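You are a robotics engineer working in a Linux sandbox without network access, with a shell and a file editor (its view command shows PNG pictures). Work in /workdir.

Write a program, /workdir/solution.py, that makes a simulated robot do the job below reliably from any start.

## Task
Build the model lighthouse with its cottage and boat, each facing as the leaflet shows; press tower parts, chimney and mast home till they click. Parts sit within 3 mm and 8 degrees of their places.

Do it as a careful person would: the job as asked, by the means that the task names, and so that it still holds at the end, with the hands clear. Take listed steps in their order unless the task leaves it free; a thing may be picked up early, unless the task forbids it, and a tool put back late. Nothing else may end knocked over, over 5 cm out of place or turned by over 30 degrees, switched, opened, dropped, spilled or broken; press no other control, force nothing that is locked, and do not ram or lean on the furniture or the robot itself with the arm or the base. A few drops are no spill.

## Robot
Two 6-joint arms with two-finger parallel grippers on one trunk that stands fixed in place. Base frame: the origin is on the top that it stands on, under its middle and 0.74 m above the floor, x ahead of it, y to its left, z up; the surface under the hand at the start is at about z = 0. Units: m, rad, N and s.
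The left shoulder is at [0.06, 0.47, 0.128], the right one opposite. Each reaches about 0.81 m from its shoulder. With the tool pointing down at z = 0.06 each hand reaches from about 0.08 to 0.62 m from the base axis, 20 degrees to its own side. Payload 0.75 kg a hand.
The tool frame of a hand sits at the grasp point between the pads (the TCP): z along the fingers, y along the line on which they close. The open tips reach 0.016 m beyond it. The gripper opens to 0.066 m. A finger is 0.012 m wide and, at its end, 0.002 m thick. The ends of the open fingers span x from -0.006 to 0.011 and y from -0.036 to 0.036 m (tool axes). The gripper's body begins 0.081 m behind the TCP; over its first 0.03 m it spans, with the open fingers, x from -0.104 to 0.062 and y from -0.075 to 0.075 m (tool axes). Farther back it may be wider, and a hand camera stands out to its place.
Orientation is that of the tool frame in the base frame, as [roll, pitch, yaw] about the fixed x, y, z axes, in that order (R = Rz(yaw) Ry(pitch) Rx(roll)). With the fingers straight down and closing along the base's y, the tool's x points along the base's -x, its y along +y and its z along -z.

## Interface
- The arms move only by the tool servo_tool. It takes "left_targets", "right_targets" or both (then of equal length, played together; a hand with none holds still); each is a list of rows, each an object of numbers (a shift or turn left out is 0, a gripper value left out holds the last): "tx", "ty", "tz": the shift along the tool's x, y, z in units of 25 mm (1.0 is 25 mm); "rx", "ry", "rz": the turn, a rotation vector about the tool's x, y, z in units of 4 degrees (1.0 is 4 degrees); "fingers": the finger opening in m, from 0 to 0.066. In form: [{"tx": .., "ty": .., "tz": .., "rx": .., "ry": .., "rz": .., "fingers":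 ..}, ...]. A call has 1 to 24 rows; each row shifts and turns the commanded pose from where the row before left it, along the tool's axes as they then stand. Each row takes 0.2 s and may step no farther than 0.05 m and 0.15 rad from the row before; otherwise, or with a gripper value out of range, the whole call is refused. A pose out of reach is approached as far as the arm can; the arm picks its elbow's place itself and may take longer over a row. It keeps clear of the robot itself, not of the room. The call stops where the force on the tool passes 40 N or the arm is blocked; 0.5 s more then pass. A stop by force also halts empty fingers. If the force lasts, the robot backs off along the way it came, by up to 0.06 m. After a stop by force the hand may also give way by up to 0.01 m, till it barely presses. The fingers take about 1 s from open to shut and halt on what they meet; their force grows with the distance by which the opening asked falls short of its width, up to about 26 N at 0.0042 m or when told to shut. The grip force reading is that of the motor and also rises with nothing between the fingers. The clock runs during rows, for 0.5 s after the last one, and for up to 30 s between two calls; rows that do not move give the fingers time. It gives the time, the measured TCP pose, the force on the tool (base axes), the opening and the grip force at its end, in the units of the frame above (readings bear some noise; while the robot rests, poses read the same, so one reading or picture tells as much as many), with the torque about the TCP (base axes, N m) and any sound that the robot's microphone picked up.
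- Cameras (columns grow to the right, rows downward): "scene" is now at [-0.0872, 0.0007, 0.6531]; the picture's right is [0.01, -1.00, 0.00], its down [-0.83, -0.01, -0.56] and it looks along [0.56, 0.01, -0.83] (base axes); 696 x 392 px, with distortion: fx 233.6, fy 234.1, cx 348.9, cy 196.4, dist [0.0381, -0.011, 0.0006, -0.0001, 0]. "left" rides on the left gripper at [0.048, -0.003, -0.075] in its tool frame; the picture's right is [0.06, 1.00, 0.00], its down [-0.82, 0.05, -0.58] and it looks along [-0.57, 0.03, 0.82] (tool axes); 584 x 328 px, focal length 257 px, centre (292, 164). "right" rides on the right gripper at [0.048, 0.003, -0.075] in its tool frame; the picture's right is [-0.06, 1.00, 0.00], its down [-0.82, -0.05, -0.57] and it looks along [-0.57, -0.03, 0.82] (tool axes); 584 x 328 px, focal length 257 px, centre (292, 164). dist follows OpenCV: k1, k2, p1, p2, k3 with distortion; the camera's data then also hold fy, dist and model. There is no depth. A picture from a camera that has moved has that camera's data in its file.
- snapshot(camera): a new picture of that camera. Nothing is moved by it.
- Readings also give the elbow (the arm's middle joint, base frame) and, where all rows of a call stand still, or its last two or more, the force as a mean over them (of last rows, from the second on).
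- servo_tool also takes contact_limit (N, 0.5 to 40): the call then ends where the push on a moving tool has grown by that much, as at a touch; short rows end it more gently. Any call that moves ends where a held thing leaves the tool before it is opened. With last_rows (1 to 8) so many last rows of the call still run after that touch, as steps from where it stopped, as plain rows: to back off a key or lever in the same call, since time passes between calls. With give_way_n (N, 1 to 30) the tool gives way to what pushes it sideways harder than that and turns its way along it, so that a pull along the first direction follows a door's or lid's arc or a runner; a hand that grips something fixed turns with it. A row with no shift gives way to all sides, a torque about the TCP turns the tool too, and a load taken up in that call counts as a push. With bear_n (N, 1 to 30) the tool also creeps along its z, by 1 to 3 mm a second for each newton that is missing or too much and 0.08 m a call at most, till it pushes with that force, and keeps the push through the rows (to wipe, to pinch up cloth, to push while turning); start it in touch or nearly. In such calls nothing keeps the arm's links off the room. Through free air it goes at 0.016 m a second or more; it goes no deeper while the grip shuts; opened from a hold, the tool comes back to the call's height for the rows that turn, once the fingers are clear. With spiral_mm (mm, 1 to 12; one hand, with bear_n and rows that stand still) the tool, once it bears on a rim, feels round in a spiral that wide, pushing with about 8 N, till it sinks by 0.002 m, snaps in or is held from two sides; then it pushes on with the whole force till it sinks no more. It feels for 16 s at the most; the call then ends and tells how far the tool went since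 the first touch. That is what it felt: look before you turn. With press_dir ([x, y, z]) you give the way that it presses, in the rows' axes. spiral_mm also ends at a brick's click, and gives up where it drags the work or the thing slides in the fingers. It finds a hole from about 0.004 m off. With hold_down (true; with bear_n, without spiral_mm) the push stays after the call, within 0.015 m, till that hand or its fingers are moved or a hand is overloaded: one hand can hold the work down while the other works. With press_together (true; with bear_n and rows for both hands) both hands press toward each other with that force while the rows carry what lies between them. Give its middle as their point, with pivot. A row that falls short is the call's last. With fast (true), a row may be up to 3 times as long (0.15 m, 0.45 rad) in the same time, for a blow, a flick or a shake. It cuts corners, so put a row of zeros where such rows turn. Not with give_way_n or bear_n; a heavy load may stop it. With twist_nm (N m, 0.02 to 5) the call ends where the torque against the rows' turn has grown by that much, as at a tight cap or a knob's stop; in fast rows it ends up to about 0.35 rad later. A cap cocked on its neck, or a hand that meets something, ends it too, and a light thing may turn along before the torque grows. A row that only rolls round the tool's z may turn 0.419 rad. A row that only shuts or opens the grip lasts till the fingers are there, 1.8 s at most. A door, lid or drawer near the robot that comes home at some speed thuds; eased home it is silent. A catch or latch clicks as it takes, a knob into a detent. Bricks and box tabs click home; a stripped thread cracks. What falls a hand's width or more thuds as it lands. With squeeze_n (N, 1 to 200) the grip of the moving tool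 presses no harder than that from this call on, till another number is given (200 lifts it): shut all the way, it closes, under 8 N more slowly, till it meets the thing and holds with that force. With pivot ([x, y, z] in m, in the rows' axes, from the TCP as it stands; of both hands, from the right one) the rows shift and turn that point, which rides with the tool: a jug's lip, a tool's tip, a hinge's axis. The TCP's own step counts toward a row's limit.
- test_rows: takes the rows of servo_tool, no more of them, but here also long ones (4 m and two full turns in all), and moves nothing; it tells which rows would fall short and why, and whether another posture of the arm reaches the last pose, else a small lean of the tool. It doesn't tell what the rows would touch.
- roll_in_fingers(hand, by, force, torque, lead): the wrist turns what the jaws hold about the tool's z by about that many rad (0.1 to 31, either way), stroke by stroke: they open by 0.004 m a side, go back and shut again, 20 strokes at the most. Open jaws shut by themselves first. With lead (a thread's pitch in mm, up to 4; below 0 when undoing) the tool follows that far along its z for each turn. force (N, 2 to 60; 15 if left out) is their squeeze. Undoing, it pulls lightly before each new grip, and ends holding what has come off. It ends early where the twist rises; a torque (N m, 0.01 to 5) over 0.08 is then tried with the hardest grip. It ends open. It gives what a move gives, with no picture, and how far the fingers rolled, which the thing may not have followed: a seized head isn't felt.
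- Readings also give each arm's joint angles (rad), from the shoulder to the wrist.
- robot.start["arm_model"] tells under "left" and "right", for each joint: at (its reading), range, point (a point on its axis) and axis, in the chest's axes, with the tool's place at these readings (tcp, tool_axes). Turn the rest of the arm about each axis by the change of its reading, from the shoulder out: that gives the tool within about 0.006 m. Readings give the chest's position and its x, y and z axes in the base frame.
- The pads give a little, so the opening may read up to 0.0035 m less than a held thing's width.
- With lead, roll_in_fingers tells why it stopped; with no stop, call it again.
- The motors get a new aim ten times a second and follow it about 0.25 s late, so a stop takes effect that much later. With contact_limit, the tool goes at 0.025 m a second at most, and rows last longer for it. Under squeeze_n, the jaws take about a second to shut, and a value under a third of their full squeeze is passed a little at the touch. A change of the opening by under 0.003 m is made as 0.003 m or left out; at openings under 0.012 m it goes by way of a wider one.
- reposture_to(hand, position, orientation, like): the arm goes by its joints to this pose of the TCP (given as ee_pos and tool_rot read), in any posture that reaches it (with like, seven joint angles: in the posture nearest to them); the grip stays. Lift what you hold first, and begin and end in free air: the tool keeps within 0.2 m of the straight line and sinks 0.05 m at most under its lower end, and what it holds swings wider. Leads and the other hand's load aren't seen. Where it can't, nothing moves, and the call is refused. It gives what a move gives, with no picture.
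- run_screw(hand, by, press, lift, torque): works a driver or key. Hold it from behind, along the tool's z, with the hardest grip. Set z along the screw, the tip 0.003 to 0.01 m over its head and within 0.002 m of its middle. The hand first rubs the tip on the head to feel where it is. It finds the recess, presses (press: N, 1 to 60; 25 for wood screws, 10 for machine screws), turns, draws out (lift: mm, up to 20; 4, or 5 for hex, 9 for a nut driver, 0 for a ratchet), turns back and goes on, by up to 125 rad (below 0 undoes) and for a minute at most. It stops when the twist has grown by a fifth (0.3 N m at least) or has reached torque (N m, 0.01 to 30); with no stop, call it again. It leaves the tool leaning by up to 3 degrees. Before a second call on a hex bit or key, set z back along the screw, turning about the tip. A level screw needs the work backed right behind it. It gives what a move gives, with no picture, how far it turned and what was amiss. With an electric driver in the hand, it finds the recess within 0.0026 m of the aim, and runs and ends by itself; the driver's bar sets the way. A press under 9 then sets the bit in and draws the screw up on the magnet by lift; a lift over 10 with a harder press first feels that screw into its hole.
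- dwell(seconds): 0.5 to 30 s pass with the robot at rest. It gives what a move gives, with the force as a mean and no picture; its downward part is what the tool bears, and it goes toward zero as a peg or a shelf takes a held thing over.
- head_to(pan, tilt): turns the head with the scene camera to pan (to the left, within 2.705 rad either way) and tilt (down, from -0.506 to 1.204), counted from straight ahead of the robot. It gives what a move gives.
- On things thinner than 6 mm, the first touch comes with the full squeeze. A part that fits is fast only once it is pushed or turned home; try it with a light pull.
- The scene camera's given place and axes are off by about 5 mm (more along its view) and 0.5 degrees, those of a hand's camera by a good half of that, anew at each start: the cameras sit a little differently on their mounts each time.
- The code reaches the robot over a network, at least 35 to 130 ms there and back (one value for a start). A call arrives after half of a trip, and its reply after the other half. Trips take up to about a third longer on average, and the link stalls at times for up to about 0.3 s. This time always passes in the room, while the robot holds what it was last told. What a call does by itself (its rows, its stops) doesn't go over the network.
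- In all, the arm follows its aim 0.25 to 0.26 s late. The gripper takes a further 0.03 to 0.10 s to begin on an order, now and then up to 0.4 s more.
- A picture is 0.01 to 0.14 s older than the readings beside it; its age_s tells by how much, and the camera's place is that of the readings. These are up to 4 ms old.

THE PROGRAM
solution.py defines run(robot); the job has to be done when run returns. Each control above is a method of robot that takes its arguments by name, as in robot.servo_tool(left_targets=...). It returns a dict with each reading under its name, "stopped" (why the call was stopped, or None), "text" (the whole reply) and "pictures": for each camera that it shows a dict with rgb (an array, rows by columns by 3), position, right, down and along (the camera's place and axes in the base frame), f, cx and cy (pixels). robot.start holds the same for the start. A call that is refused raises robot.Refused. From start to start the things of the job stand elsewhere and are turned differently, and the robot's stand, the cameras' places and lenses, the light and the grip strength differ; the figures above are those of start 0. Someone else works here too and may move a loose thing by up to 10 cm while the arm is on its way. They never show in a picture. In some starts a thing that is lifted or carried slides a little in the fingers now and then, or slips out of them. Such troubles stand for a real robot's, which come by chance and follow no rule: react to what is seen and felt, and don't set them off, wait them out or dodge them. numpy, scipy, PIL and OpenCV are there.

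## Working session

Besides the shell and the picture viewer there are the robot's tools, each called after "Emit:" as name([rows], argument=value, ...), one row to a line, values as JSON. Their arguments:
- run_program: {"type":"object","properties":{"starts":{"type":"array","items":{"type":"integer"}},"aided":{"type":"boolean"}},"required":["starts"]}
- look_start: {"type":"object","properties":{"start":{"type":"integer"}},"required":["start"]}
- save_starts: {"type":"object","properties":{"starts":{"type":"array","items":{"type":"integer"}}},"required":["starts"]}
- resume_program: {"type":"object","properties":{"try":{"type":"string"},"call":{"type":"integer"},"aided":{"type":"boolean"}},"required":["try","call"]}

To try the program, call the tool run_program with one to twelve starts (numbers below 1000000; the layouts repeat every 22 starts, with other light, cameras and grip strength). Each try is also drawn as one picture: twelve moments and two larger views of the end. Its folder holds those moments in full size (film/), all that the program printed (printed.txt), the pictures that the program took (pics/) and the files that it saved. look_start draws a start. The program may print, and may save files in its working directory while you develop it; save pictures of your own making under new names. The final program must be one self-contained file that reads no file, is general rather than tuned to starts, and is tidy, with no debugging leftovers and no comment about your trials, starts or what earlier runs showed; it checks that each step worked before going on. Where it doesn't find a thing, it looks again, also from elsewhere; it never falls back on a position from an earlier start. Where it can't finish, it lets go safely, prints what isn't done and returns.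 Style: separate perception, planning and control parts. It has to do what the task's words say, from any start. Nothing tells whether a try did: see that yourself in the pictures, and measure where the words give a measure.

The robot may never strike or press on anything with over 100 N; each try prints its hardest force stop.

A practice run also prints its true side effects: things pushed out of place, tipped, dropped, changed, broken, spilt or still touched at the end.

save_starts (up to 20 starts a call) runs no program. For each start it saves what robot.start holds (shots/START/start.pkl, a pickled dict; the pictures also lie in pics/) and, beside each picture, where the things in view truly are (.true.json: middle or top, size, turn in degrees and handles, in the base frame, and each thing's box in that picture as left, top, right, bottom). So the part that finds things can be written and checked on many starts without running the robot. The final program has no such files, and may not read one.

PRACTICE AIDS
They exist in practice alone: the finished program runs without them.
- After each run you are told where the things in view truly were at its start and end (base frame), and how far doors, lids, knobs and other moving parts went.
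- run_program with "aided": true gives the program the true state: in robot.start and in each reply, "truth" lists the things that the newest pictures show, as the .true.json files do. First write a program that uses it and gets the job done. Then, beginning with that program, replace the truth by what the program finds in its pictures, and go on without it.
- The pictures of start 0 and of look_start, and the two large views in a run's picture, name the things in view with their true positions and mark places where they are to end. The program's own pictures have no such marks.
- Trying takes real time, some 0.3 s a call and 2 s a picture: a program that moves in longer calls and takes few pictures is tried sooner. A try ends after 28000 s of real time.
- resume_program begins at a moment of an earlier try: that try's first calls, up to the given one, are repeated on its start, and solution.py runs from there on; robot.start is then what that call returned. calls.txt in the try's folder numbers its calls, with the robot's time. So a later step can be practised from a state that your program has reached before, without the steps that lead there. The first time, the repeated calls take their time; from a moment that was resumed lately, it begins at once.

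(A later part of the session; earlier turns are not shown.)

Emit:
run_program(starts=[81,74,68,69,71,75,79,80,84,87,70,86])

```text
start 81: the program ran to its end; ended at 2262 s after 1625 calls; force stops 0; side effects: none; picture: runs/042_start81/film.png
truly, at the start (base frame, m): model island middle [0.57, -0.06, 0.02], turned 90.0 degrees; model beacon middle [0.685, -0.344, 0.02], turned 87.0 degrees; model cottage middle [0.462, 0.169, 0.022], turned -70.0 degrees; cottage roof middle [0.471, 0.312, 0.023], turned -34.0 degrees; model fishing boat middle [0.574, 0.209, 0.018], turned -177.0 degrees; wheelhouse middle [0.492, 0.232, 0.014], turned -112.0 degrees; tower foot middle [0.495, -0.261, 0.028], turned 72.0 degrees; wide red tower ring middle [0.581, -0.421, 0.026], turned 87.0 degrees; wide white tower ring middle [0.685, -0.267, 0.026], turned 87.0 degrees; narrow red tower ring middle [0.581, -0.336, 0.026], turned 87.0 degrees; narrow white tower ring middle [0.681, -0.422, 0.026], turned 87.0 degrees; tower gallery middle [0.481, -0.416, 0.015], turned 87.0 degrees; lantern glass middle [0.486, -0.336, 0.023], turned 87.0 degrees; lantern dome middle [0.59, -0.257, 0.024], turned 87.0 degrees; model chimney middle [0.562, 0.079, 0.007], turned -42.0 degrees; model mast middle [0.69, 0.16, 0.036], turned 90.0 degrees
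truly, at the end (base frame, m): model island middle [0.57, -0.061, 0.02], turned 90.0 degrees; model cottage middle [0.537, -0.034, 0.047], turned 90.0 degrees; cottage roof middle [0.536, -0.034, 0.077], turned 90.0 degrees; model fishing boat middle [0.614, 0.003, 0.03], turned 90.0 degrees; wheelhouse middle [0.604, 0.006, 0.044], turned -144.0 degrees; tower foot middle [0.552, -0.127, 0.054], turned 90.0 degrees; wide red tower ring middle [0.552, -0.126, 0.09], turned 117.0 degrees; wide white tower ring middle [0.552, -0.126, 0.124], turned 100.0 degrees; narrow red tower ring middle [0.552, -0.126, 0.158], turned 117.0 degrees; narrow white tower ring middle [0.552, -0.126, 0.192], turned 118.0 degrees; tower gallery middle [0.552, -0.126, 0.215], turned 177.0 degrees; lantern glass middle [0.552, -0.126, 0.238], turned 176.0 degrees; lantern dome middle [0.552, -0.126, 0.27], turned 132.0 degrees; model chimney middle [0.536, -0.017, 0.095], turned 108.0 degrees; model mast middle [0.69, 0.16, 0.036], turned 90.0 degrees; blue t-shirt middle [0.351, -0.605, 0.039], its own corners (two of the hem, then the upper outer ends) [[0.347, -0.528, 0.007], [0.378, -0.611, 0.002], [0.251, -0.625, 0.001], [0.423, -0.549, 0.003]], the middle of its top edge [0.276, -0.666, 0.007], 15% lying open
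Trying again: stopped in row 14 (left hand): the held thing left the tool; the commanded pose is now the measured one
Trying again: no arm can bring the wheelhouse to its place
Trying again: no arm can bring the wheelhouse to its place
Trying again: no arm can bring the wheelhouse to its place
Trying again: no arm can bring the wheelhouse to its place
Trying again: no arm can bring the wheelhouse to its place
Trying again: the left arm can't reach so far
Trying again: no arm can bring the wheelhouse to its place
Trying again: no arm can bring the wheelhouse to its place
Trying again: no arm can bring the wheelhouse to its place
Trying again: no arm can bring the wheelhouse to its place
Trying again: no arm can bring the wheelhouse to its place
Trying again: no arm can bring the wheelhouse to its place
Trying again: no arm can bring the wheelhouse to its place
Trying again: no arm can bring the wheelhouse to its place
Trying again: no arm can bring the wheelhouse to its place
Trying again: no arm can bring the wheelhouse to its place
Trying again: no arm can bring the wheelhouse to its place
Trying again: no arm can bring the wheelhouse to its place
Trying again: no arm can bring the wheelhouse to its place
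Giving up: the wheelhouse can't be got into its place.
Not done: wheelhouse, mast.
calls 1625 real 3084

start 74: the program ran to its end; ended at 2649 s after 1894 calls; force stops 0; side effects: none; picture: runs/042_start74/film.png
truly, at the start (base frame, m): model island middle [0.504, -0.027, 0.02], turned 179.0 degrees; model cottage middle [0.414, 0.214, 0.022], turned 68.0 degrees; cottage roof middle [0.424, 0.323, 0.023], turned -8.0 degrees; model fishing boat middle [0.547, 0.299, 0.018], turned -15.0 degrees; wheelhouse middle [0.477, 0.215, 0.014], turned 137.0 degrees; tower foot middle [0.43, -0.263, 0.028], turned 72.0 degrees; wide red tower ring middle [0.518, -0.423, 0.026], turned 87.0 degrees; wide white tower ring middle [0.62, -0.267, 0.026], turned 87.0 degrees; narrow red tower ring middle [0.517, -0.338, 0.026], turned 87.0 degrees; narrow white tower ring middle [0.618, -0.422, 0.026], turned 87.0 degrees; tower gallery middle [0.418, -0.418, 0.015], turned 87.0 degrees; lantern glass middle [0.422, -0.338, 0.023], turned 87.0 degrees; lantern dome middle [0.526, -0.258, 0.024], turned 87.0 degrees; model chimney middle [0.539, 0.074, 0.007], turned 28.0 degrees; model mast middle [0.64, 0.16, 0.036], turned 90.0 degrees; lighthouse leaflet middle [0.222, -0.026, 0.133], turned 84.0 degrees
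truly, at the end (base frame, m): model island middle [0.505, -0.027, 0.02], turned 179.0 degrees; model cottage middle [0.478, -0.06, 0.047], turned 179.0 degrees; cottage roof middle [0.477, -0.06, 0.077], turned 179.0 degrees; model fishing boat middle [0.441, 0.018, 0.03], turned 178.0 degrees; wheelhouse middle [0.46, 0.017, 0.044], turned 88.0 degrees; tower foot middle [0.57, -0.046, 0.054], turned -179.0 degrees; wide red tower ring middle [0.57, -0.046, 0.09], turned 78.0 degrees; wide white tower ring middle [0.57, -0.047, 0.124], turned 144.0 degrees; narrow red tower ring middle [0.57, -0.047, 0.158], turned 29.0 degrees; narrow white tower ring middle [0.57, -0.047, 0.192], turned 49.0 degrees; tower gallery middle [0.57, -0.047, 0.216], turned -54.0 degrees; lantern glass middle [0.57, -0.047, 0.238], turned -152.0 degrees; lantern dome middle [0.57, -0.047, 0.27], turned 16.0 degrees; model chimney middle [0.46, -0.059, 0.095], turned 121.0 degrees; model mast middle [0.428, 0.018, 0.066], turned 62.0 degrees; blue t-shirt middle [0.301, -0.605, 0.039], its own corners (two of the hem, then the upper outer ends) [[0.297, -0.528, 0.007], [0.328, -0.611, 0.002], [0.201, -0.625, 0.001], [0.373, -0.549, 0.003]], the middle of its top edge [0.226, -0.666, 0.007], 15% lying open
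Trying again: the wide white ring isn't where it was
Trying again: the fingers don't get hold of the gallery
The model is built.
calls 1894 real 3614

start 68: the program ran to its end; ended at 930 s after 708 calls; force stops 0; side effects: lh ring is still touched; picture: runs/042_start68/film.png
truly, at the start (base frame, m): model island middle [0.509, -0.05, 0.02], turned 85.0 degrees; model beacon middle [0.625, -0.354, 0.02], turned 88.0 degrees; model cottage middle [0.507, 0.146, 0.022], turned 139.0 degrees; cottage roof middle [0.424, 0.234, 0.023], turned -95.0 degrees; model fishing boat middle [0.593, 0.303, 0.018], turned -155.0 degrees; wheelhouse middle [0.471, 0.326, 0.014], turned -14.0 degrees; tower foot middle [0.434, -0.274, 0.028], turned 73.0 degrees; wide red tower ring middle [0.522, -0.433, 0.026], turned 88.0 degrees; wide white tower ring middle [0.624, -0.277, 0.026], turned 88.0 degrees; narrow red tower ring middle [0.521, -0.348, 0.026], turned 88.0 degrees; narrow white tower ring middle [0.622, -0.432, 0.026], turned 88.0 degrees; tower gallery middle [0.422, -0.429, 0.015], turned 88.0 degrees; lantern glass middle [0.425, -0.349, 0.023], turned 88.0 degrees; lantern dome middle [0.529, -0.268, 0.024], turned 88.0 degrees; model chimney middle [0.588, 0.12, 0.011], turned -142.0 degrees; model mast middle [0.64, 0.16, 0.036], turned 90.0 degrees
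truly, at the end (base frame, m): model island middle [0.509, -0.05, 0.02], turned 85.0 degrees; model beacon middle [0.58, -0.376, 0.012], turned 124.0 degrees; model cottage middle [0.507, 0.146, 0.022], turned 139.0 degrees; cottage roof middle [0.424, 0.234, 0.023], turned -95.0 degrees; model fishing boat middle [0.593, 0.303, 0.018], turned -155.0 degrees; wheelhouse middle [0.471, 0.326, 0.014], turned -14.0 degrees; tower foot middle [0.485, -0.114, 0.054], turned 85.0 degrees; wide red tower ring middle [0.485, -0.114, 0.09], turned 132.0 degrees; wide white tower ring middle [0.485, -0.114, 0.124], turned 116.0 degrees; narrow red tower ring middle [0.485, -0.114, 0.158], turned 116.0 degrees; narrow white tower ring middle [0.616, -0.353, 0.087], turned 102.0 degrees; tower gallery middle [0.422, -0.429, 0.015], turned 88.0 degrees; lantern glass middle [0.425, -0.349, 0.023], turned 88.0 degrees; lantern dome middle [0.529, -0.268, 0.024], turned 88.0 degrees; model chimney middle [0.588, 0.12, 0.011], turned -142.0 degrees; model mast middle [0.64, 0.16, 0.036], turned 90.0 degrees
Trying again: the fingers no longer hold the narrow white ring properly
Trying again: something is in the way of the right hand
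Trying again: something is in the way of the right hand
Trying again: something is in the way of the right hand
Trying again: something is in the way of the right hand
Trying again: something is in the way of the right hand
Trying again: something is in the way of the right hand
Trying again: something is in the way of the right hand
Trying again: something is in the way of the right hand
Trying again: something is in the way of the right hand
Trying again: something is in the way of the right hand
Trying again: something is in the way of the right hand
Trying again: something is in the way of the right hand
Trying again: something is in the way of the right hand
Trying again: something is in the way of the right hand
Trying again: something is in the way of the right hand
Trying again: something is in the way of the right hand
Trying again: something is in the way of the right hand
Trying again: something is in the way of the right hand
Trying again: something is in the way of the right hand
Giving up: the narrow white ring can't be got into its place.
Trying again: something is in the way of the right hand
Trying again: something is in the way of the right hand
The narrow white ring is still in the right hand.
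Not done: narrow white ring, gallery, beacon, glass, dome, cottage, roof, chimney, boat, wheelhouse, mast.
calls 708 real 1431

start 69: the program ran to its end; ended at 1553 s after 1182 calls; force stops 0; side effects: none; picture: runs/042_start69/film.png
truly, at the start (base frame, m): model island middle [0.517, -0.013, 0.02], turned 86.0 degrees; model beacon middle [0.638, -0.317, 0.02], turned 88.0 degrees; model cottage middle [0.394, 0.067, 0.018], turned -92.0 degrees; cottage roof middle [0.468, 0.298, 0.023], turned 129.0 degrees; model fishing boat middle [0.548, 0.359, 0.018], turned -2.0 degrees; wheelhouse middle [0.656, 0.313, 0.014], turned -127.0 degrees; tower foot middle [0.446, -0.238, 0.028], turned 73.0 degrees; wide red tower ring middle [0.535, -0.396, 0.026], turned 88.0 degrees; wide white tower ring middle [0.636, -0.239, 0.026], turned 88.0 degrees; narrow red tower ring middle [0.533, -0.311, 0.026], turned 88.0 degrees; narrow white tower ring middle [0.636, -0.395, 0.026], turned 88.0 degrees; tower gallery middle [0.435, -0.393, 0.015], turned 88.0 degrees; lantern glass middle [0.438, -0.313, 0.023], turned 88.0 degrees; lantern dome middle [0.541, -0.231, 0.024], turned 88.0 degrees; model chimney middle [0.431, 0.216, 0.011], turned 116.0 degrees; model mast middle [0.639, 0.215, 0.036], turned 89.0 degrees
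truly, at the end (base frame, m): model island middle [0.517, -0.014, 0.02], turned 86.0 degrees; model cottage middle [0.484, 0.015, 0.047], turned 86.0 degrees; cottage roof middle [0.484, 0.015, 0.077], turned 86.0 degrees; model fishing boat middle [0.563, 0.048, 0.03], turned 86.0 degrees; wheelhouse middle [0.562, 0.029, 0.044], turned 176.0 degrees; tower foot middle [0.494, -0.078, 0.054], turned 87.0 degrees; wide red tower ring middle [0.494, -0.078, 0.09], turned 154.0 degrees; wide white tower ring middle [0.494, -0.078, 0.124], turned 106.0 degrees; narrow red tower ring middle [0.494, -0.078, 0.158], turned 84.0 degrees; narrow white tower ring middle [0.494, -0.078, 0.192], turned 104.0 degrees; tower gallery middle [0.494, -0.078, 0.215], turned 63.0 degrees; lantern glass middle [0.494, -0.078, 0.238], turned 55.0 degrees; lantern dome middle [0.494, -0.078, 0.27], turned 74.0 degrees; model chimney middle [0.485, 0.032, 0.095], turned 138.0 degrees; model mast middle [0.564, 0.061, 0.066], turned 75.0 degrees; blue t-shirt middle [0.301, -0.555, 0.039], its own corners (two of the hem, then the upper outer ends) [[0.297, -0.478, 0.007], [0.328, -0.561, 0.002], [0.201, -0.575, 0.001], [0.373, -0.499, 0.003]], the middle of its top edge [0.226, -0.616, 0.007], 15% lying open
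Trying again: the roof isn't where it was
The model is built.
calls 1182 real 2108

start 71: the program ran to its end; ended at 1655 s after 1343 calls; force stops 0; side effects: none; picture: runs/042_start71/film.png
truly, at the start (base frame, m): model island middle [0.52, -0.01, 0.02], turned 90.0 degrees; model beacon middle [0.63, -0.29, 0.02], turned 93.0 degrees; model cottage middle [0.394, 0.029, 0.018], turned 145.0 degrees; cottage roof middle [0.49, 0.336, 0.023], turned -166.0 degrees; model fishing boat middle [0.618, 0.373, 0.018], turned -97.0 degrees; wheelhouse middle [0.607, 0.276, 0.014], turned -60.0 degrees; tower foot middle [0.431, -0.228, 0.028], turned 78.0 degrees; wide red tower ring middle [0.534, -0.378, 0.026], turned 93.0 degrees; wide white tower ring middle [0.621, -0.213, 0.026], turned 93.0 degrees; narrow red tower ring middle [0.525, -0.293, 0.026], turned 93.0 degrees; narrow white tower ring middle [0.634, -0.368, 0.026], turned 93.0 degrees; tower gallery middle [0.434, -0.383, 0.015], turned 93.0 degrees; lantern glass middle [0.43, -0.303, 0.023], turned 93.0 degrees; lantern dome middle [0.526, -0.213, 0.024], turned 93.0 degrees; model chimney middle [0.621, 0.063, 0.007], turned -138.0 degrees; model mast middle [0.64, 0.21, 0.036], turned 90.0 degrees
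truly, at the end (base frame, m): model island middle [0.52, -0.01, 0.02], turned 90.0 degrees; model cottage middle [0.486, 0.016, 0.047], turned 89.0 degrees; cottage roof middle [0.487, 0.016, 0.077], turned 89.0 degrees; model fishing boat middle [0.563, 0.054, 0.03], turned 90.0 degrees; wheelhouse middle [0.563, 0.035, 0.044], turned -180.0 degrees; tower foot middle [0.502, -0.076, 0.054], turned 90.0 degrees; wide red tower ring middle [0.502, -0.076, 0.09], turned 133.0 degrees; wide white tower ring middle [0.502, -0.076, 0.124], turned 113.0 degrees; narrow red tower ring middle [0.502, -0.076, 0.158], turned 83.0 degrees; narrow white tower ring middle [0.502, -0.076, 0.193], turned 104.0 degrees; tower gallery middle [0.502, -0.076, 0.216], turned 173.0 degrees; lantern glass middle [0.502, -0.076, 0.238], turned 61.0 degrees; lantern dome middle [0.502, -0.076, 0.27], turned 63.0 degrees; model chimney middle [0.487, 0.033, 0.095], turned -179.0 degrees; model mast middle [0.563, 0.067, 0.066], turned 71.0 degrees; blue t-shirt middle [0.301, -0.555, 0.039], its own corners (two of the hem, then the upper outer ends) [[0.297, -0.478, 0.007], [0.328, -0.561, 0.002], [0.201, -0.575, 0.001], [0.373, -0.499, 0.003]], the middle of its top edge [0.226, -0.616, 0.007], 15% lying open
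The model is built.
calls 1343 real 2484

start 75: the program ran to its end; ended at 2134 s after 1472 calls; force stops 1, the hardest at 40 N; side effects: none; picture: runs/042_start75/film.png
truly, at the start (base frame, m): model island middle [0.516, -0.018, 0.02], turned 14.0 degrees; model beacon middle [0.631, -0.293, 0.02], turned 95.0 degrees; model cottage middle [0.449, 0.21, 0.022], turned 99.0 degrees; cottage roof middle [0.432, 0.348, 0.023], turned -93.0 degrees; model fishing boat middle [0.531, 0.311, 0.018], turned 0.0 degrees; wheelhouse middle [0.632, 0.236, 0.014], turned 97.0 degrees; tower foot middle [0.431, -0.237, 0.028], turned 80.0 degrees; wide red tower ring middle [0.539, -0.384, 0.026], turned 95.0 degrees; wide white tower ring middle [0.62, -0.217, 0.026], turned 95.0 degrees; narrow red tower ring middle [0.527, -0.3, 0.026], turned 95.0 degrees; narrow white tower ring middle [0.638, -0.371, 0.026], turned 95.0 degrees; tower gallery middle [0.439, -0.392, 0.015], turned 95.0 degrees; lantern glass middle [0.432, -0.312, 0.023], turned 95.0 degrees; lantern dome middle [0.525, -0.219, 0.024], turned 95.0 degrees; model chimney middle [0.601, 0.11, 0.007], turned -58.0 degrees; model mast middle [0.644, 0.206, 0.036], turned 89.0 degrees
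truly, at the end (base frame, m): model island middle [0.517, -0.015, 0.02], turned 14.0 degrees; model cottage middle [0.534, 0.023, 0.047], turned 14.0 degrees; cottage roof middle [0.534, 0.023, 0.077], turned 14.0 degrees; model fishing boat middle [0.589, -0.042, 0.03], turned 15.0 degrees; wheelhouse middle [0.571, -0.046, 0.044], turned 16.0 degrees; tower foot middle [0.449, -0.014, 0.054], turned 15.0 degrees; wide red tower ring middle [0.449, -0.014, 0.09], turned 149.0 degrees; wide white tower ring middle [0.448, -0.014, 0.124], turned 119.0 degrees; narrow red tower ring middle [0.448, -0.014, 0.158], turned 147.0 degrees; narrow white tower ring middle [0.448, -0.014, 0.192], turned 150.0 degrees; tower gallery middle [0.448, -0.014, 0.215], turned 180.0 degrees; lantern glass middle [0.448, -0.014, 0.238], turned 169.0 degrees; lantern dome middle [0.448, -0.014, 0.27], turned 148.0 degrees; model chimney middle [0.55, 0.027, 0.095], turned 102.0 degrees; model mast middle [0.602, -0.038, 0.066], turned 33.0 degrees; blue t-shirt middle [0.301, -0.555, 0.039], its own corners (two of the hem, then the upper outer ends) [[0.297, -0.478, 0.007], [0.328, -0.561, 0.002], [0.201, -0.575, 0.001], [0.373, -0.499, 0.003]], the middle of its top edge [0.226, -0.616, 0.007], 15% lying open
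Trying again: something is in the way of the right hand
Trying again: something is in the way of the right hand
The model is built.
calls 1472 real 3208

start 79: the program ran to its end; ended at 2331 s after 1689 calls; force stops 0; side effects: none; picture: runs/042_start79/film.png
truly, at the start (base frame, m): model island middle [0.503, 0.001, 0.02], turned -18.0 degrees; model beacon middle [0.631, -0.28, 0.02], turned 90.0 degrees; model cottage middle [0.577, 0.206, 0.022], turned 106.0 degrees; cottage roof middle [0.442, 0.284, 0.023], turned 57.0 degrees; model fishing boat middle [0.58, 0.369, 0.018], turned -112.0 degrees; wheelhouse middle [0.611, 0.294, 0.014], turned -166.0 degrees; tower foot middle [0.436, -0.208, 0.028], turned 75.0 degrees; wide red tower ring middle [0.532, -0.363, 0.026], turned 90.0 degrees; wide white tower ring middle [0.626, -0.203, 0.026], turned 90.0 degrees; narrow red tower ring middle [0.526, -0.278, 0.026], turned 90.0 degrees; narrow white tower ring middle [0.632, -0.358, 0.026], turned 90.0 degrees; tower gallery middle [0.432, -0.363, 0.015], turned 90.0 degrees; lantern glass middle [0.432, -0.283, 0.023], turned 90.0 degrees; lantern dome middle [0.531, -0.198, 0.024], turned 90.0 degrees; model chimney middle [0.667, 0.156, 0.011], turned 6.0 degrees; model mast middle [0.64, 0.21, 0.036], turned 90.0 degrees
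truly, at the end (base frame, m): model island middle [0.502, 0.001, 0.02], turned -18.0 degrees; model cottage middle [0.537, 0.025, 0.047], turned -18.0 degrees; cottage roof middle [0.537, 0.026, 0.077], turned -18.0 degrees; model fishing boat middle [0.55, -0.06, 0.03], turned -18.0 degrees; wheelhouse middle [0.532, -0.054, 0.044], turned 72.0 degrees; tower foot middle [0.445, 0.038, 0.054], turned -17.0 degrees; wide red tower ring middle [0.445, 0.038, 0.09], turned 41.0 degrees; wide white tower ring middle [0.445, 0.038, 0.124], turned 82.0 degrees; narrow red tower ring middle [0.445, 0.038, 0.158], turned 69.0 degrees; narrow white tower ring middle [0.445, 0.038, 0.192], turned 93.0 degrees; tower gallery middle [0.445, 0.038, 0.216], turned 32.0 degrees; lantern glass middle [0.445, 0.038, 0.238], turned 9.0 degrees; lantern dome middle [0.445, 0.038, 0.27], turned 21.0 degrees; model mast middle [0.562, -0.064, 0.066], turned 14.0 degrees; blue t-shirt middle [0.301, -0.555, 0.039], its own corners (two of the hem, then the upper outer ends) [[0.297, -0.478, 0.007], [0.328, -0.561, 0.002], [0.201, -0.575, 0.001], [0.373, -0.499, 0.003]], the middle of its top edge [0.226, -0.616, 0.007], 15% lying open; first lighthouse tray middle [0.531, -0.283, 0.007], turned 90.0 degrees
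Trying again: the wide red ring isn't where it was
Trying again: there is no free path for the right arm
Trying again: there is no free path for the right arm
The model is built.
calls 1689 real 3295

start 80: the program ran to its end; ended at 1699 s after 1333 calls; force stops 0; side effects: none; picture: runs/042_start80/film.png
truly, at the start (base frame, m): model island middle [0.524, -0.015, 0.02], turned 94.0 degrees; model beacon middle [0.653, -0.303, 0.02], turned 88.0 degrees; model cottage middle [0.589, 0.212, 0.022], turned 4.0 degrees; cottage roof middle [0.453, 0.317, 0.023], turned -113.0 degrees; model fishing boat middle [0.614, 0.359, 0.018], turned -67.0 degrees; wheelhouse middle [0.511, 0.345, 0.014], turned 9.0 degrees; tower foot middle [0.46, -0.226, 0.028], turned 73.0 degrees; wide red tower ring middle [0.55, -0.383, 0.026], turned 88.0 degrees; wide white tower ring middle [0.65, -0.226, 0.026], turned 88.0 degrees; narrow red tower ring middle [0.548, -0.298, 0.026], turned 88.0 degrees; narrow white tower ring middle [0.651, -0.381, 0.026], turned 88.0 degrees; tower gallery middle [0.45, -0.38, 0.015], turned 88.0 degrees; lantern glass middle [0.453, -0.3, 0.023], turned 88.0 degrees; lantern dome middle [0.555, -0.218, 0.024], turned 88.0 degrees; model chimney middle [0.393, 0.067, 0.007], turned 26.0 degrees; model mast middle [0.65, 0.215, 0.036], turned 92.0 degrees
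truly, at the end (base frame, m): model island middle [0.523, -0.015, 0.02], turned 94.0 degrees; model cottage middle [0.488, 0.009, 0.047], turned 93.0 degrees; cottage roof middle [0.488, 0.009, 0.077], turned 93.0 degrees; model fishing boat middle [0.562, 0.052, 0.03], turned 93.0 degrees; wheelhouse middle [0.563, 0.033, 0.044], turned 3.0 degrees; tower foot middle [0.51, -0.082, 0.054], turned 94.0 degrees; wide red tower ring middle [0.51, -0.082, 0.09], turned 97.0 degrees; wide white tower ring middle [0.51, -0.082, 0.124], turned 116.0 degrees; narrow red tower ring middle [0.51, -0.082, 0.159], turned 83.0 degrees; narrow white tower ring middle [0.51, -0.082, 0.193], turned 101.0 degrees; tower gallery middle [0.51, -0.082, 0.216], turned -179.0 degrees; lantern glass middle [0.51, -0.082, 0.238], turned 54.0 degrees; lantern dome middle [0.51, -0.082, 0.27], turned 61.0 degrees; model chimney middle [0.487, 0.026, 0.095], turned 134.0 degrees; model mast middle [0.562, 0.065, 0.066], turned 81.0 degrees; blue t-shirt middle [0.301, -0.555, 0.039], its own corners (two of the hem, then the upper outer ends) [[0.297, -0.478, 0.007], [0.328, -0.561, 0.002], [0.201, -0.575, 0.001], [0.373, -0.499, 0.003]], the middle of its top edge [0.226, -0.616, 0.007], 15% lying open
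The model is built.
calls 1333 real 2401

start 84: the program ran to its end; ended at 1745 s after 1335 calls; force stops 0; side effects: none; picture: runs/042_start84/film.png
truly, at the start (base frame, m): model island middle [0.507, 0.039, 0.02], turned 159.0 degrees; model beacon middle [0.605, -0.237, 0.02], turned 88.0 degrees; model cottage middle [0.453, 0.261, 0.022], turned 100.0 degrees; cottage roof middle [0.556, 0.428, 0.023], turned 12.0 degrees; model fishing boat middle [0.568, 0.349, 0.018], turned 5.0 degrees; wheelhouse middle [0.514, 0.291, 0.014], turned -65.0 degrees; tower foot middle [0.413, -0.159, 0.028], turned 73.0 degrees; wide red tower ring middle [0.503, -0.317, 0.026], turned 88.0 degrees; wide white tower ring middle [0.603, -0.16, 0.026], turned 88.0 degrees; narrow red tower ring middle [0.5, -0.232, 0.026], turned 88.0 degrees; narrow white tower ring middle [0.603, -0.315, 0.026], turned 88.0 degrees; tower gallery middle [0.403, -0.314, 0.015], turned 88.0 degrees; lantern glass middle [0.405, -0.234, 0.023], turned 88.0 degrees; lantern dome middle [0.508, -0.152, 0.024], turned 88.0 degrees; model chimney middle [0.486, 0.185, 0.006], turned -102.0 degrees; model mast middle [0.648, 0.261, 0.036], turned 90.0 degrees
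truly, at the end (base frame, m): model island middle [0.507, 0.039, 0.02], turned 159.0 degrees; model cottage middle [0.47, 0.017, 0.047], turned 159.0 degrees; cottage roof middle [0.469, 0.018, 0.077], turned 159.0 degrees; model fishing boat middle [0.462, 0.103, 0.03], turned 159.0 degrees; wheelhouse middle [0.48, 0.096, 0.044], turned -112.0 degrees; tower foot middle [0.561, -0.002, 0.054], turned 158.0 degrees; wide red tower ring middle [0.561, -0.002, 0.09], turned 34.0 degrees; wide white tower ring middle [0.562, -0.002, 0.124], turned 63.0 degrees; narrow red tower ring middle [0.562, -0.002, 0.158], turned 14.0 degrees; narrow white tower ring middle [0.562, -0.002, 0.192], turned 38.0 degrees; tower gallery middle [0.562, -0.002, 0.216], turned -5.0 degrees; lantern glass middle [0.562, -0.002, 0.238], turned -13.0 degrees; lantern dome middle [0.562, -0.002, 0.27], turned 18.0 degrees; model chimney middle [0.453, 0.024, 0.095], turned -178.0 degrees; model mast middle [0.45, 0.107, 0.066], turned 69.0 degrees; blue t-shirt middle [0.301, -0.505, 0.039], its own corners (two of the hem, then the upper outer ends) [[0.297, -0.428, 0.007], [0.328, -0.511, 0.002], [0.201, -0.525, 0.001], [0.373, -0.449, 0.003]], the middle of its top edge [0.226, -0.566, 0.007], 15% lying open
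The model is built.
calls 1335 real 2474

start 87: the program ran to its end; ended at 1520 s after 1238 calls; force stops 0; side effects: none; picture: runs/042_start87/film.png
truly, at the start (base frame, m): model island middle [0.494, 0.003, 0.02], turned 94.0 degrees; model beacon middle [0.617, -0.303, 0.02], turned 90.0 degrees; model cottage middle [0.653, 0.105, 0.018], turned -36.0 degrees; cottage roof middle [0.479, 0.379, 0.023], turned -86.0 degrees; model fishing boat middle [0.57, 0.362, 0.018], turned 106.0 degrees; wheelhouse middle [0.586, 0.286, 0.014], turned -7.0 degrees; tower foot middle [0.421, -0.232, 0.028], turned 75.0 degrees; wide red tower ring middle [0.517, -0.386, 0.026], turned 90.0 degrees; wide white tower ring middle [0.611, -0.226, 0.026], turned 90.0 degrees; narrow red tower ring middle [0.512, -0.301, 0.026], turned 90.0 degrees; narrow white tower ring middle [0.617, -0.381, 0.026], turned 90.0 degrees; tower gallery middle [0.417, -0.387, 0.015], turned 90.0 degrees; lantern glass middle [0.417, -0.307, 0.023], turned 90.0 degrees; lantern dome middle [0.516, -0.221, 0.024], turned 90.0 degrees; model chimney middle [0.678, 0.037, 0.007], turned -176.0 degrees; model mast middle [0.642, 0.218, 0.036], turned 90.0 degrees
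truly, at the end (base frame, m): model island middle [0.494, 0.003, 0.02], turned 94.0 degrees; model cottage middle [0.458, 0.027, 0.047], turned 94.0 degrees; cottage roof middle [0.458, 0.027, 0.077], turned 94.0 degrees; model fishing boat middle [0.533, 0.07, 0.03], turned 94.0 degrees; wheelhouse middle [0.534, 0.051, 0.044], turned 4.0 degrees; tower foot middle [0.48, -0.064, 0.054], turned 94.0 degrees; wide red tower ring middle [0.48, -0.064, 0.09], turned 123.0 degrees; wide white tower ring middle [0.48, -0.064, 0.124], turned 115.0 degrees; narrow red tower ring middle [0.48, -0.064, 0.158], turned 94.0 degrees; narrow white tower ring middle [0.48, -0.064, 0.192], turned 115.0 degrees; tower gallery middle [0.48, -0.064, 0.215], turned 173.0 degrees; lantern glass middle [0.48, -0.064, 0.238], turned 45.0 degrees; lantern dome middle [0.48, -0.064, 0.27], turned 65.0 degrees; model chimney middle [0.457, 0.044, 0.095], turned 126.0 degrees; model mast middle [0.532, 0.083, 0.066], turned 70.0 degrees; blue t-shirt middle [0.301, -0.555, 0.039], its own corners (two of the hem, then the upper outer ends) [[0.297, -0.478, 0.007], [0.328, -0.561, 0.002], [0.201, -0.575, 0.001], [0.373, -0.499, 0.003]], the middle of its top edge [0.226, -0.616, 0.007], 15% lying open
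The model is built.
calls 1238 real 2132

start 70: the program ran to its end; ended at 2615 s after 1864 calls; force stops 1, the hardest at 41 N; side effects: none; picture: runs/042_start70/film.png
truly, at the start (base frame, m): model island middle [0.446, -0.046, 0.02], turned -93.0 degrees; model beacon middle [0.642, -0.357, 0.02], turned 88.0 degrees; model cottage middle [0.459, 0.157, 0.022], turned 10.0 degrees; cottage roof middle [0.667, 0.23, 0.023], turned -68.0 degrees; model fishing boat middle [0.57, 0.306, 0.018], turned 130.0 degrees; wheelhouse middle [0.465, 0.257, 0.014], turned -128.0 degrees; tower foot middle [0.45, -0.278, 0.028], turned 73.0 degrees; wide red tower ring middle [0.539, -0.436, 0.026], turned 88.0 degrees; wide white tower ring middle [0.64, -0.28, 0.026], turned 88.0 degrees; narrow red tower ring middle [0.537, -0.351, 0.026], turned 88.0 degrees; narrow white tower ring middle [0.639, -0.435, 0.026], turned 88.0 degrees; tower gallery middle [0.439, -0.433, 0.015], turned 88.0 degrees; lantern glass middle [0.442, -0.353, 0.023], turned 88.0 degrees; lantern dome middle [0.545, -0.271, 0.024], turned 88.0 degrees; model chimney middle [0.708, 0.067, 0.007], turned -155.0 degrees; model mast middle [0.64, 0.16, 0.036], turned 90.0 degrees
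truly, at the end (base frame, m): model island middle [0.445, -0.045, 0.02], turned -93.0 degrees; model cottage middle [0.478, -0.073, 0.047], turned -93.0 degrees; cottage roof middle [0.477, -0.073, 0.077], turned -93.0 degrees; model fishing boat middle [0.399, -0.107, 0.03], turned -93.0 degrees; wheelhouse middle [0.4, -0.089, 0.044], turned -93.0 degrees; tower foot middle [0.466, 0.02, 0.054], turned -94.0 degrees; wide red tower ring middle [0.466, 0.02, 0.09], turned 95.0 degrees; wide white tower ring middle [0.466, 0.02, 0.124], turned 114.0 degrees; narrow red tower ring middle [0.466, 0.02, 0.158], turned 84.0 degrees; narrow white tower ring middle [0.466, 0.02, 0.192], turned 104.0 degrees; tower gallery middle [0.466, 0.02, 0.215], turned 22.0 degrees; lantern glass middle [0.466, 0.02, 0.238], turned 28.0 degrees; lantern dome middle [0.466, 0.02, 0.27], turned 47.0 degrees; model chimney middle [0.477, -0.09, 0.095], turned 34.0 degrees; model mast middle [0.398, -0.12, 0.066], turned 34.0 degrees; blue t-shirt middle [0.301, -0.605, 0.039], its own corners (two of the hem, then the upper outer ends) [[0.297, -0.528, 0.007], [0.328, -0.611, 0.002], [0.201, -0.625, 0.001], [0.373, -0.549, 0.003]], the middle of its top edge [0.226, -0.666, 0.007], 15% lying open
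The model is built.
calls 1864 real 3854

start 86: the program ran to its end; ended at 2043 s after 1497 calls; force stops 0; side effects: none; picture: runs/042_start86/film.png
truly, at the start (base frame, m): model island middle [0.526, -0.002, 0.02], turned 12.0 degrees; model beacon middle [0.666, -0.266, 0.02], turned 92.0 degrees; model cottage middle [0.42, 0.143, 0.018], turned -27.0 degrees; cottage roof middle [0.544, 0.372, 0.023], turned 144.0 degrees; model fishing boat middle [0.632, 0.427, 0.018], turned -138.0 degrees; wheelhouse middle [0.587, 0.302, 0.014], turned 167.0 degrees; tower foot middle [0.47, -0.199, 0.028], turned 77.0 degrees; wide red tower ring middle [0.569, -0.352, 0.026], turned 92.0 degrees; wide white tower ring middle [0.659, -0.189, 0.026], turned 92.0 degrees; narrow red tower ring middle [0.561, -0.267, 0.026], turned 92.0 degrees; narrow white tower ring middle [0.668, -0.344, 0.026], turned 92.0 degrees; tower gallery middle [0.469, -0.354, 0.015], turned 92.0 degrees; lantern glass middle [0.467, -0.274, 0.023], turned 92.0 degrees; lantern dome middle [0.564, -0.187, 0.024], turned 92.0 degrees; model chimney middle [0.571, 0.161, 0.007], turned 46.0 degrees; model mast middle [0.64, 0.26, 0.036], turned 90.0 degrees
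truly, at the end (base frame, m): model island middle [0.526, -0.002, 0.02], turned 12.0 degrees; model cottage middle [0.544, 0.037, 0.047], turned 12.0 degrees; cottage roof middle [0.544, 0.036, 0.077], turned 13.0 degrees; model fishing boat middle [0.598, -0.03, 0.03], turned 11.0 degrees; wheelhouse middle [0.578, -0.034, 0.044], turned 101.0 degrees; tower foot middle [0.458, 0.001, 0.054], turned 12.0 degrees; wide red tower ring middle [0.458, 0.001, 0.09], turned 113.0 degrees; wide white tower ring middle [0.458, 0.001, 0.124], turned 116.0 degrees; narrow red tower ring middle [0.458, 0.001, 0.158], turned 86.0 degrees; narrow white tower ring middle [0.458, 0.001, 0.192], turned 81.0 degrees; tower gallery middle [0.458, 0.001, 0.215], turned 39.0 degrees; lantern glass middle [0.458, 0.001, 0.238], turned 44.0 degrees; lantern dome middle [0.458, 0.001, 0.27], turned 74.0 degrees; model chimney middle [0.561, 0.04, 0.095], turned 116.0 degrees; model mast middle [0.61, -0.028, 0.066], turned 33.0 degrees; blue t-shirt middle [0.301, -0.505, 0.039], its own corners (two of the hem, then the upper outer ends) [[0.297, -0.428, 0.007], [0.328, -0.511, 0.002], [0.201, -0.525, 0.001], [0.373, -0.449, 0.003]], the middle of its top edge [0.226, -0.566, 0.007], 15% lying open
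Trying again: stopped in row 8 (right hand): the held thing left the tool; the commanded pose is now the measured one
The model is built.
calls 1497 real 2920
```

```bash
cd /workdir && cat src/70_arm.py src/90_job.py
```

```text
# ======================================================================================
# Control: one arm
# ======================================================================================

ROW_SHIFT, ROW_TURN = 0.025, 4 * DEG
LAG_RISING = np.array([3, -8, 0, 8, 7, 8]) * 0.001    # by so much the command leads a joint whose angle grows
LAG_FALLING = np.array([-3, -31, -12, -8, -7, -8]) * 0.001
LAG_RESTING = (LAG_RISING + LAG_FALLING) / 2
SHOULDER_SLACK = (-0.024, -0.009)    # a shoulder whose command leads it by anything between these stays put
SHOULDER_BLOCKED = 0.012             # one that lags by more than this bears on something


class Arm:
    """Moves one soft arm, keeping track of the pose that it has been told to take."""

    def __init__(self, robot, world, side):
        self.robot, self.world, self.side, self.tool = robot, world, side, world.tools[side]
        self.command = reading(robot.start, side)
        self.aim = self.tool.joints    # where the joints are meant to be
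        self.reply = robot.start

    def digest(self, reply):
        for side in SIDES:
            self.world.tools[side].note(joints_in(reply, side))
            self.world.openings[side] = reply[side + "_opening"]
        self.reply = self.world.hear(reply)
        if reply["stopped"]:
            self.command, self.aim = reading(reply, self.side), self.tool.joints
            raise Trouble(reply["stopped"])

    def send(self, commands, fingers=None):
        """Plays commanded joint angles as rows."""
        poses = [self.command]
        for pose in forward(self.side, np.array(commands)):
            last, step = poses[-1], difference(pose, poses[-1])
            count = int(max(norm(step[:3]) / 0.048, norm(step[3:]) / 0.145)) + 1
            poses += [nudge(last, step * share) for share in np.arange(1, count + 1) / count]
        for first in range(0, len(poses) - 1, 24):
            batch = poses[first:first + 25]
            steps = [difference(inverse(last) @ pose, np.eye(4)) / np.repeat([ROW_SHIFT, ROW_TURN], 3) for last, pose in zip(batch, batch[1:])]
            rows = [dict(zip(("tx", "ty", "tz", "rx", "ry", "rz"), step.tolist())) for step in steps]
            if fingers is not None:
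                rows[0]["fingers"] = float(np.clip(fingers, 0, WIDE_OPEN))
            reply = self.robot.servo_tool(**{self.side + "_targets": rows})
            self.command = batch[-1]
            self.digest(reply)
            if norm(difference(self.command, reading(reply, self.side)) / np.repeat([0.06, 0.4], 3)) > 1:
                self.command, self.aim = reading(reply, self.side), self.tool.joints
                self.sync(self.aim + LAG_RESTING)
                raise Trouble(f"the {self.side} arm is held back")

    def sync(self, command):
        """Sets the command outright by the robot's own joint move, as rows only ever add to it."""
        pose = forward(self.side, command)
        try:
            reply = self.robot.reposture_to(hand=self.side, position=pose[:3, 3].tolist(), like=np.insert(command, 2, 0).tolist(),
                                            orientation=Rotation.from_matrix(pose[:3, :3]).as_euler("xyz").tolist())
        except self.robot.Refused:
            return
        self.command = pose
        self.digest(reply)

    def commanded(self):
        joints = backward(self.side, self.command)
        return joints if np.abs(joints - self.tool.joints).max() < 0.6 else self.tool.joints

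    def sweep(self, start, end, pace, eased=False):
        """Commands along the straight line between two sets of joint angles, at most a pace apart."""
        if not np.isfinite(end).all():
            raise Trouble(f"the {self.side} arm can't reach so far")
        count = 1
        while True:
            shares = np.linspace(0, 1, count + 1)
            line = start + (end - start) * (shares - eased * np.sin(2 * np.pi * shares) / 9)[:, None]
            poses = forward(self.side, line)
            steps = np.array([difference(after, before) for before, after in zip(poses, poses[1:])])
            excess = max(norm(steps[:, :3]).max() / pace, norm(steps[:, 3:]).max() / min(6 * pace, 0.14))
            if excess <= 1:
                return list(line[1:])
            count = max(count + 1, int(count * excess))

    def follow(self, path, pace=0.04):
        """Moves through sets of joint angles, leading each joint by what its friction will hold back."""
        commands, start = [self.commanded()], self.tool.joints
        for end in path:
            lag = np.where(np.abs(end - start) < 0.002, commands[-1] - start, np.where(end > start, LAG_RISING, LAG_FALLING))
            commands += self.sweep(commands[-1], start + lag, 0.03)
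            commands += self.sweep(start + lag, end + lag, pace, eased=True)
            start = end
        self.aim = start
        self.send(commands[1:])

    def travel(self, goal):
        """Goes to these joint angles round whatever is in the way."""
        if not np.isfinite(goal).all():
            raise Trouble(f"the {self.side} arm can't reach so far")
        self.follow(plan_path(self.world, self.side, goal))
        self.sync(self.commanded())

    def creep(self, aim):
        """A short step that also makes up for most of the error left by the last."""
        command = self.commanded() + aim - self.aim + 0.6 * (self.aim - self.tool.joints)
        way = aim[1] - self.tool.joints[1]
        if abs(way) > 0.003:
            command[1] = max(command[1], aim[1] + SHOULDER_SLACK[1]) if way > 0 else min(command[1], aim[1] + SHOULDER_SLACK[0])
        self.aim = aim
        self.command_to(command)
        if command[1] - self.tool.joints[1] > SHOULDER_BLOCKED:
            raise Trouble(f"something is in the way of the {self.side} hand")

    def command_to(self, command):
        self.send(self.sweep(self.commanded(), command, 0.005))

    def relax(self):
        """Stops pushing, and stays where it is."""
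        self.aim = self.tool.joints
        self.command_to(self.aim + LAG_RESTING)

    def force(self):
        return norm(np.array(self.reply[self.side + "_contact_force"]))

    def error(self):
        """How far the fingertips are from where they are meant to be."""
        return apply(self.tool.placed(), PAD / 2) - apply(self.tool.at(self.aim), PAD / 2)

    def grip(self, opening):
        self.send([self.commanded()] * 2, fingers=opening)

    def shoot(self):
        return self.world.take(self.world.hear(self.robot.snapshot(camera=self.side))["pictures"][self.side], self.side)


class Stroke:
    """Lowers and lifts the tool by the shoulder, whose lag tells the force, while the waist and the wrist steer it sideways."""

    STEERING = [0, 1, 3, 4]
    BREAKAWAY = 0.006    # beyond the lag at which the shoulder comes to rest
    SWAY = np.array([0, 0, 0, 0, 0.010, 0])    # enough to rock a small piece under the fingertips

    def __init__(self, arm):
        self.arm, self.stay = arm, arm.commanded()

    def matrix(self):
        return jacobian(self.arm.side, self.arm.tool.joints)[:3]

    def landing(self, point, height):
        """Where the shoulder takes a point of the tool when it lowers it to a height."""
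        way = self.matrix()[:, 1]
        return (point + way * (height - point[2]) / way[2])[:2]

    def steer(self, shift):
        self.stay[self.STEERING] += np.linalg.pinv(self.matrix()[:, self.STEERING]) @ shift

    def send(self, lag, brace=0):
        command = self.stay + brace
        command[1] = self.arm.tool.joints[1] + lag
        self.arm.aim = self.arm.tool.joints
        self.arm.command_to(command)

    def push(self, force, borne, sway=0):
        """Sinks by a little, or pushes with this force. The other joints are braced for the force that is borne."""
        per_newton = yielding(self.arm.side, self.arm.tool.joints, -UP)
        self.send(LAG_RISING[1] + self.BREAKAWAY + force * per_newton[1], borne * per_newton + sway * self.SWAY)

    def lift(self, effort):
        self.send(LAG_FALLING[1] - effort * self.BREAKAWAY)
# ======================================================================================
# Control: the job
# ======================================================================================

MOST_STEPS, MOST_PRESSES = 20, 20    # for one part


class Job:
    def __init__(self, robot):
        self.robot, self.world = robot, World(robot.start)
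        self.arms = {side: Arm(robot, self.world, side) for side in SIDES}
        self.scout = Scout(robot, self.world, self.arms)
        self.handler, self.failed, self.steps = None, {kind: [] for kind in PARTS}, Counter()
        self.presses = Counter()    # how often each thing has been pressed again since it was put on
        self.weak = set()           # the things whose joints have been undone and shut again
        self.unheard = 0            # joints that wouldn't click, however they were pressed

    def pending(self):
        return [kind for kind in PARTS if kind not in [thing.kind for thing in self.world.fitted()]]

    def attempt(self, action, *arguments):
        """Tells whether an action worked, and gets clear if it didn't."""
        try:
            action(*arguments)
            return True
        except (Trouble, self.robot.Refused, np.linalg.LinAlgError) as trouble:
            print(f"Trying again: {trouble}")
            if self.handler is not None:
                self.failed[self.handler.thing.kind].append(self.handler.move)
                with suppress(Trouble, self.robot.Refused):
                    self.handler.back_off()
            return False

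    def prepare(self):
        for action in (self.brace, self.scout.survey_table, self.scout.take_stock):
            if not any(self.attempt(action) for _ in range(3)):
                raise GiveUp("the kit can't be made out")

    def brace(self):
        for arm in self.arms.values():
            arm.sync(arm.tool.joints + LAG_RESTING)

    def build(self):
        while self.pending():
            kind = self.pending()[0]
            self.step(kind)
            if kind not in self.pending():
                self.secure(self.world.things[kind.name])
            if not self.pending():
                self.attempt(self.scout.review)

    def step(self, kind):
        self.steps[kind] += 1
        if self.steps[kind] > MOST_STEPS:
            raise GiveUp(f"the {kind.name} can't be got into its place")
        self.attempt(self.advance, kind)

    def advance(self, kind):
        """Takes a part one move toward its place."""
        world, scout, handler = self.world, self.scout, self.handler
        if handler is not None and handler.holding():
            scout.find_fixtures()
            return self.put_away()
        self.handler = None
        scout.find_fixtures()
        if kind.name in world.things and world.things[kind.name].suspect:
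            scout.inspect(world.things[kind.name])
        scout.find_missing()
        thing = world.things[kind.name]
        settled = self.presses[thing] or not kind.clicks
        if thing.parent is not None and (world.clicked(thing) or (settled and world.sits(thing))):
            return scout.accept(thing)
        if world.covered(thing) or (world.on_peg(thing) and not self.presses[thing]):
            return self.press_again(thing)
        if thing.parent is None and not thing.examined and (kind.facings > 1 or not thing.upright() or self.steps[kind] > 1):
            scout.examine(thing)
            scout.find_missing()
        self.carry(thing)

    def carry(self, thing):
        self.world.clicks += min(self.world.undone(), 0)
        self.presses[thing] = 0
        thing.examined, thing.suspect = False, thing.parent is not None
        handler = self.handler = Handler(self.scout, plan_move(self.world, thing, self.failed[thing.kind]))
        handler.grasp()
        handler.lift()
        if handler.move.final:
            handler.move = plan_onward(self.world, handler.move, True)
        handler.fit() if handler.move.final else handler.set_down()

    def press_again(self, thing):
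        """Presses a piece that is on its peg, by turns on its top and in a grip."""
        self.handler, kind, ways = None, thing.kind, [(Handler, exact_holds)]
        self.scout.find_fixtures()
        if kind.top and not self.world.covered(thing):
            ways.insert((self.presses[thing] + kind.slippery) % 2, (Presser, top_holds))
        for handler, holds in ways:
            move = plan_press(self.world, thing, holds(kind), self.failed[kind])
            if move is not None:
                self.handler = handler(self.scout, move)
                self.handler.grasp()
                self.presses[thing] += 1
                return self.handler.push_home()
        self.presses[thing] += 1
        raise Trouble(f"no arm can get at the {thing.name} to press it")

    def secure(self, latest):
        """Presses fitted pieces again as long as a joint is undone. A piece clicks only when it is pressed itself."""
        world, turns, pops = self.world, Counter(), self.world.pops
        fitted = sorted((thing for thing in world.fitted() if thing.kind.clicks),
                        key=lambda thing: (stack(thing.kind)[0] is not stack(latest.kind)[0], thing.kind is PARTS[0]))
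        for _ in range(MOST_PRESSES):
            if world.pops > pops:
                turns, pops = Counter(), world.pops
            doubtful, undone = [thing for thing in fitted if (thing is latest or pops) and turns[thing] < 2], world.undone()
            if undone <= 0 or not doubtful:
                break
            thing = min(doubtful, key=lambda thing: (turns[thing], thing not in self.weak))
            turns[thing] += 1
            self.attempt(self.press_again, thing)
            self.scout.accept(thing)
            if world.undone() < undone and thing is not latest:
                self.weak.add(thing)
        self.unheard += max(world.undone(), 0)
        world.clicks, world.pops = world.clicks + max(world.undone(), 0), 0

    def wind_up(self):
        """Puts down what is still held, takes the hands away and tells what isn't done."""
        handler = self.handler
        if handler is not None and handler.holding() and not any(self.attempt(self.put_away) for _ in range(2)):
            print(f"The {handler.thing.name} is still in the {handler.arm.side} hand.")
        self.handler = None
        for side in SIDES:
            if not self.world.held(side):
                self.attempt(self.scout.park, side)
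        if self.unheard:
            print(f"Not done: {self.unheard} of the joints gave no click.")
        if self.pending():
            print("Not done: " + ", ".join(kind.name for kind in self.pending()) + ".")
        elif not self.unheard:
            print("The model is built.")

    def put_away(self):
        self.handler.move = plan_onward(self.world, self.handler.move, False)
        self.handler.set_down()


def run(robot):
    job = Job(robot)
    try:
        job.prepare()
        job.build()
    except GiveUp as reason:
        print(f"Giving up: {reason}.")
    finally:
        job.wind_up()
```

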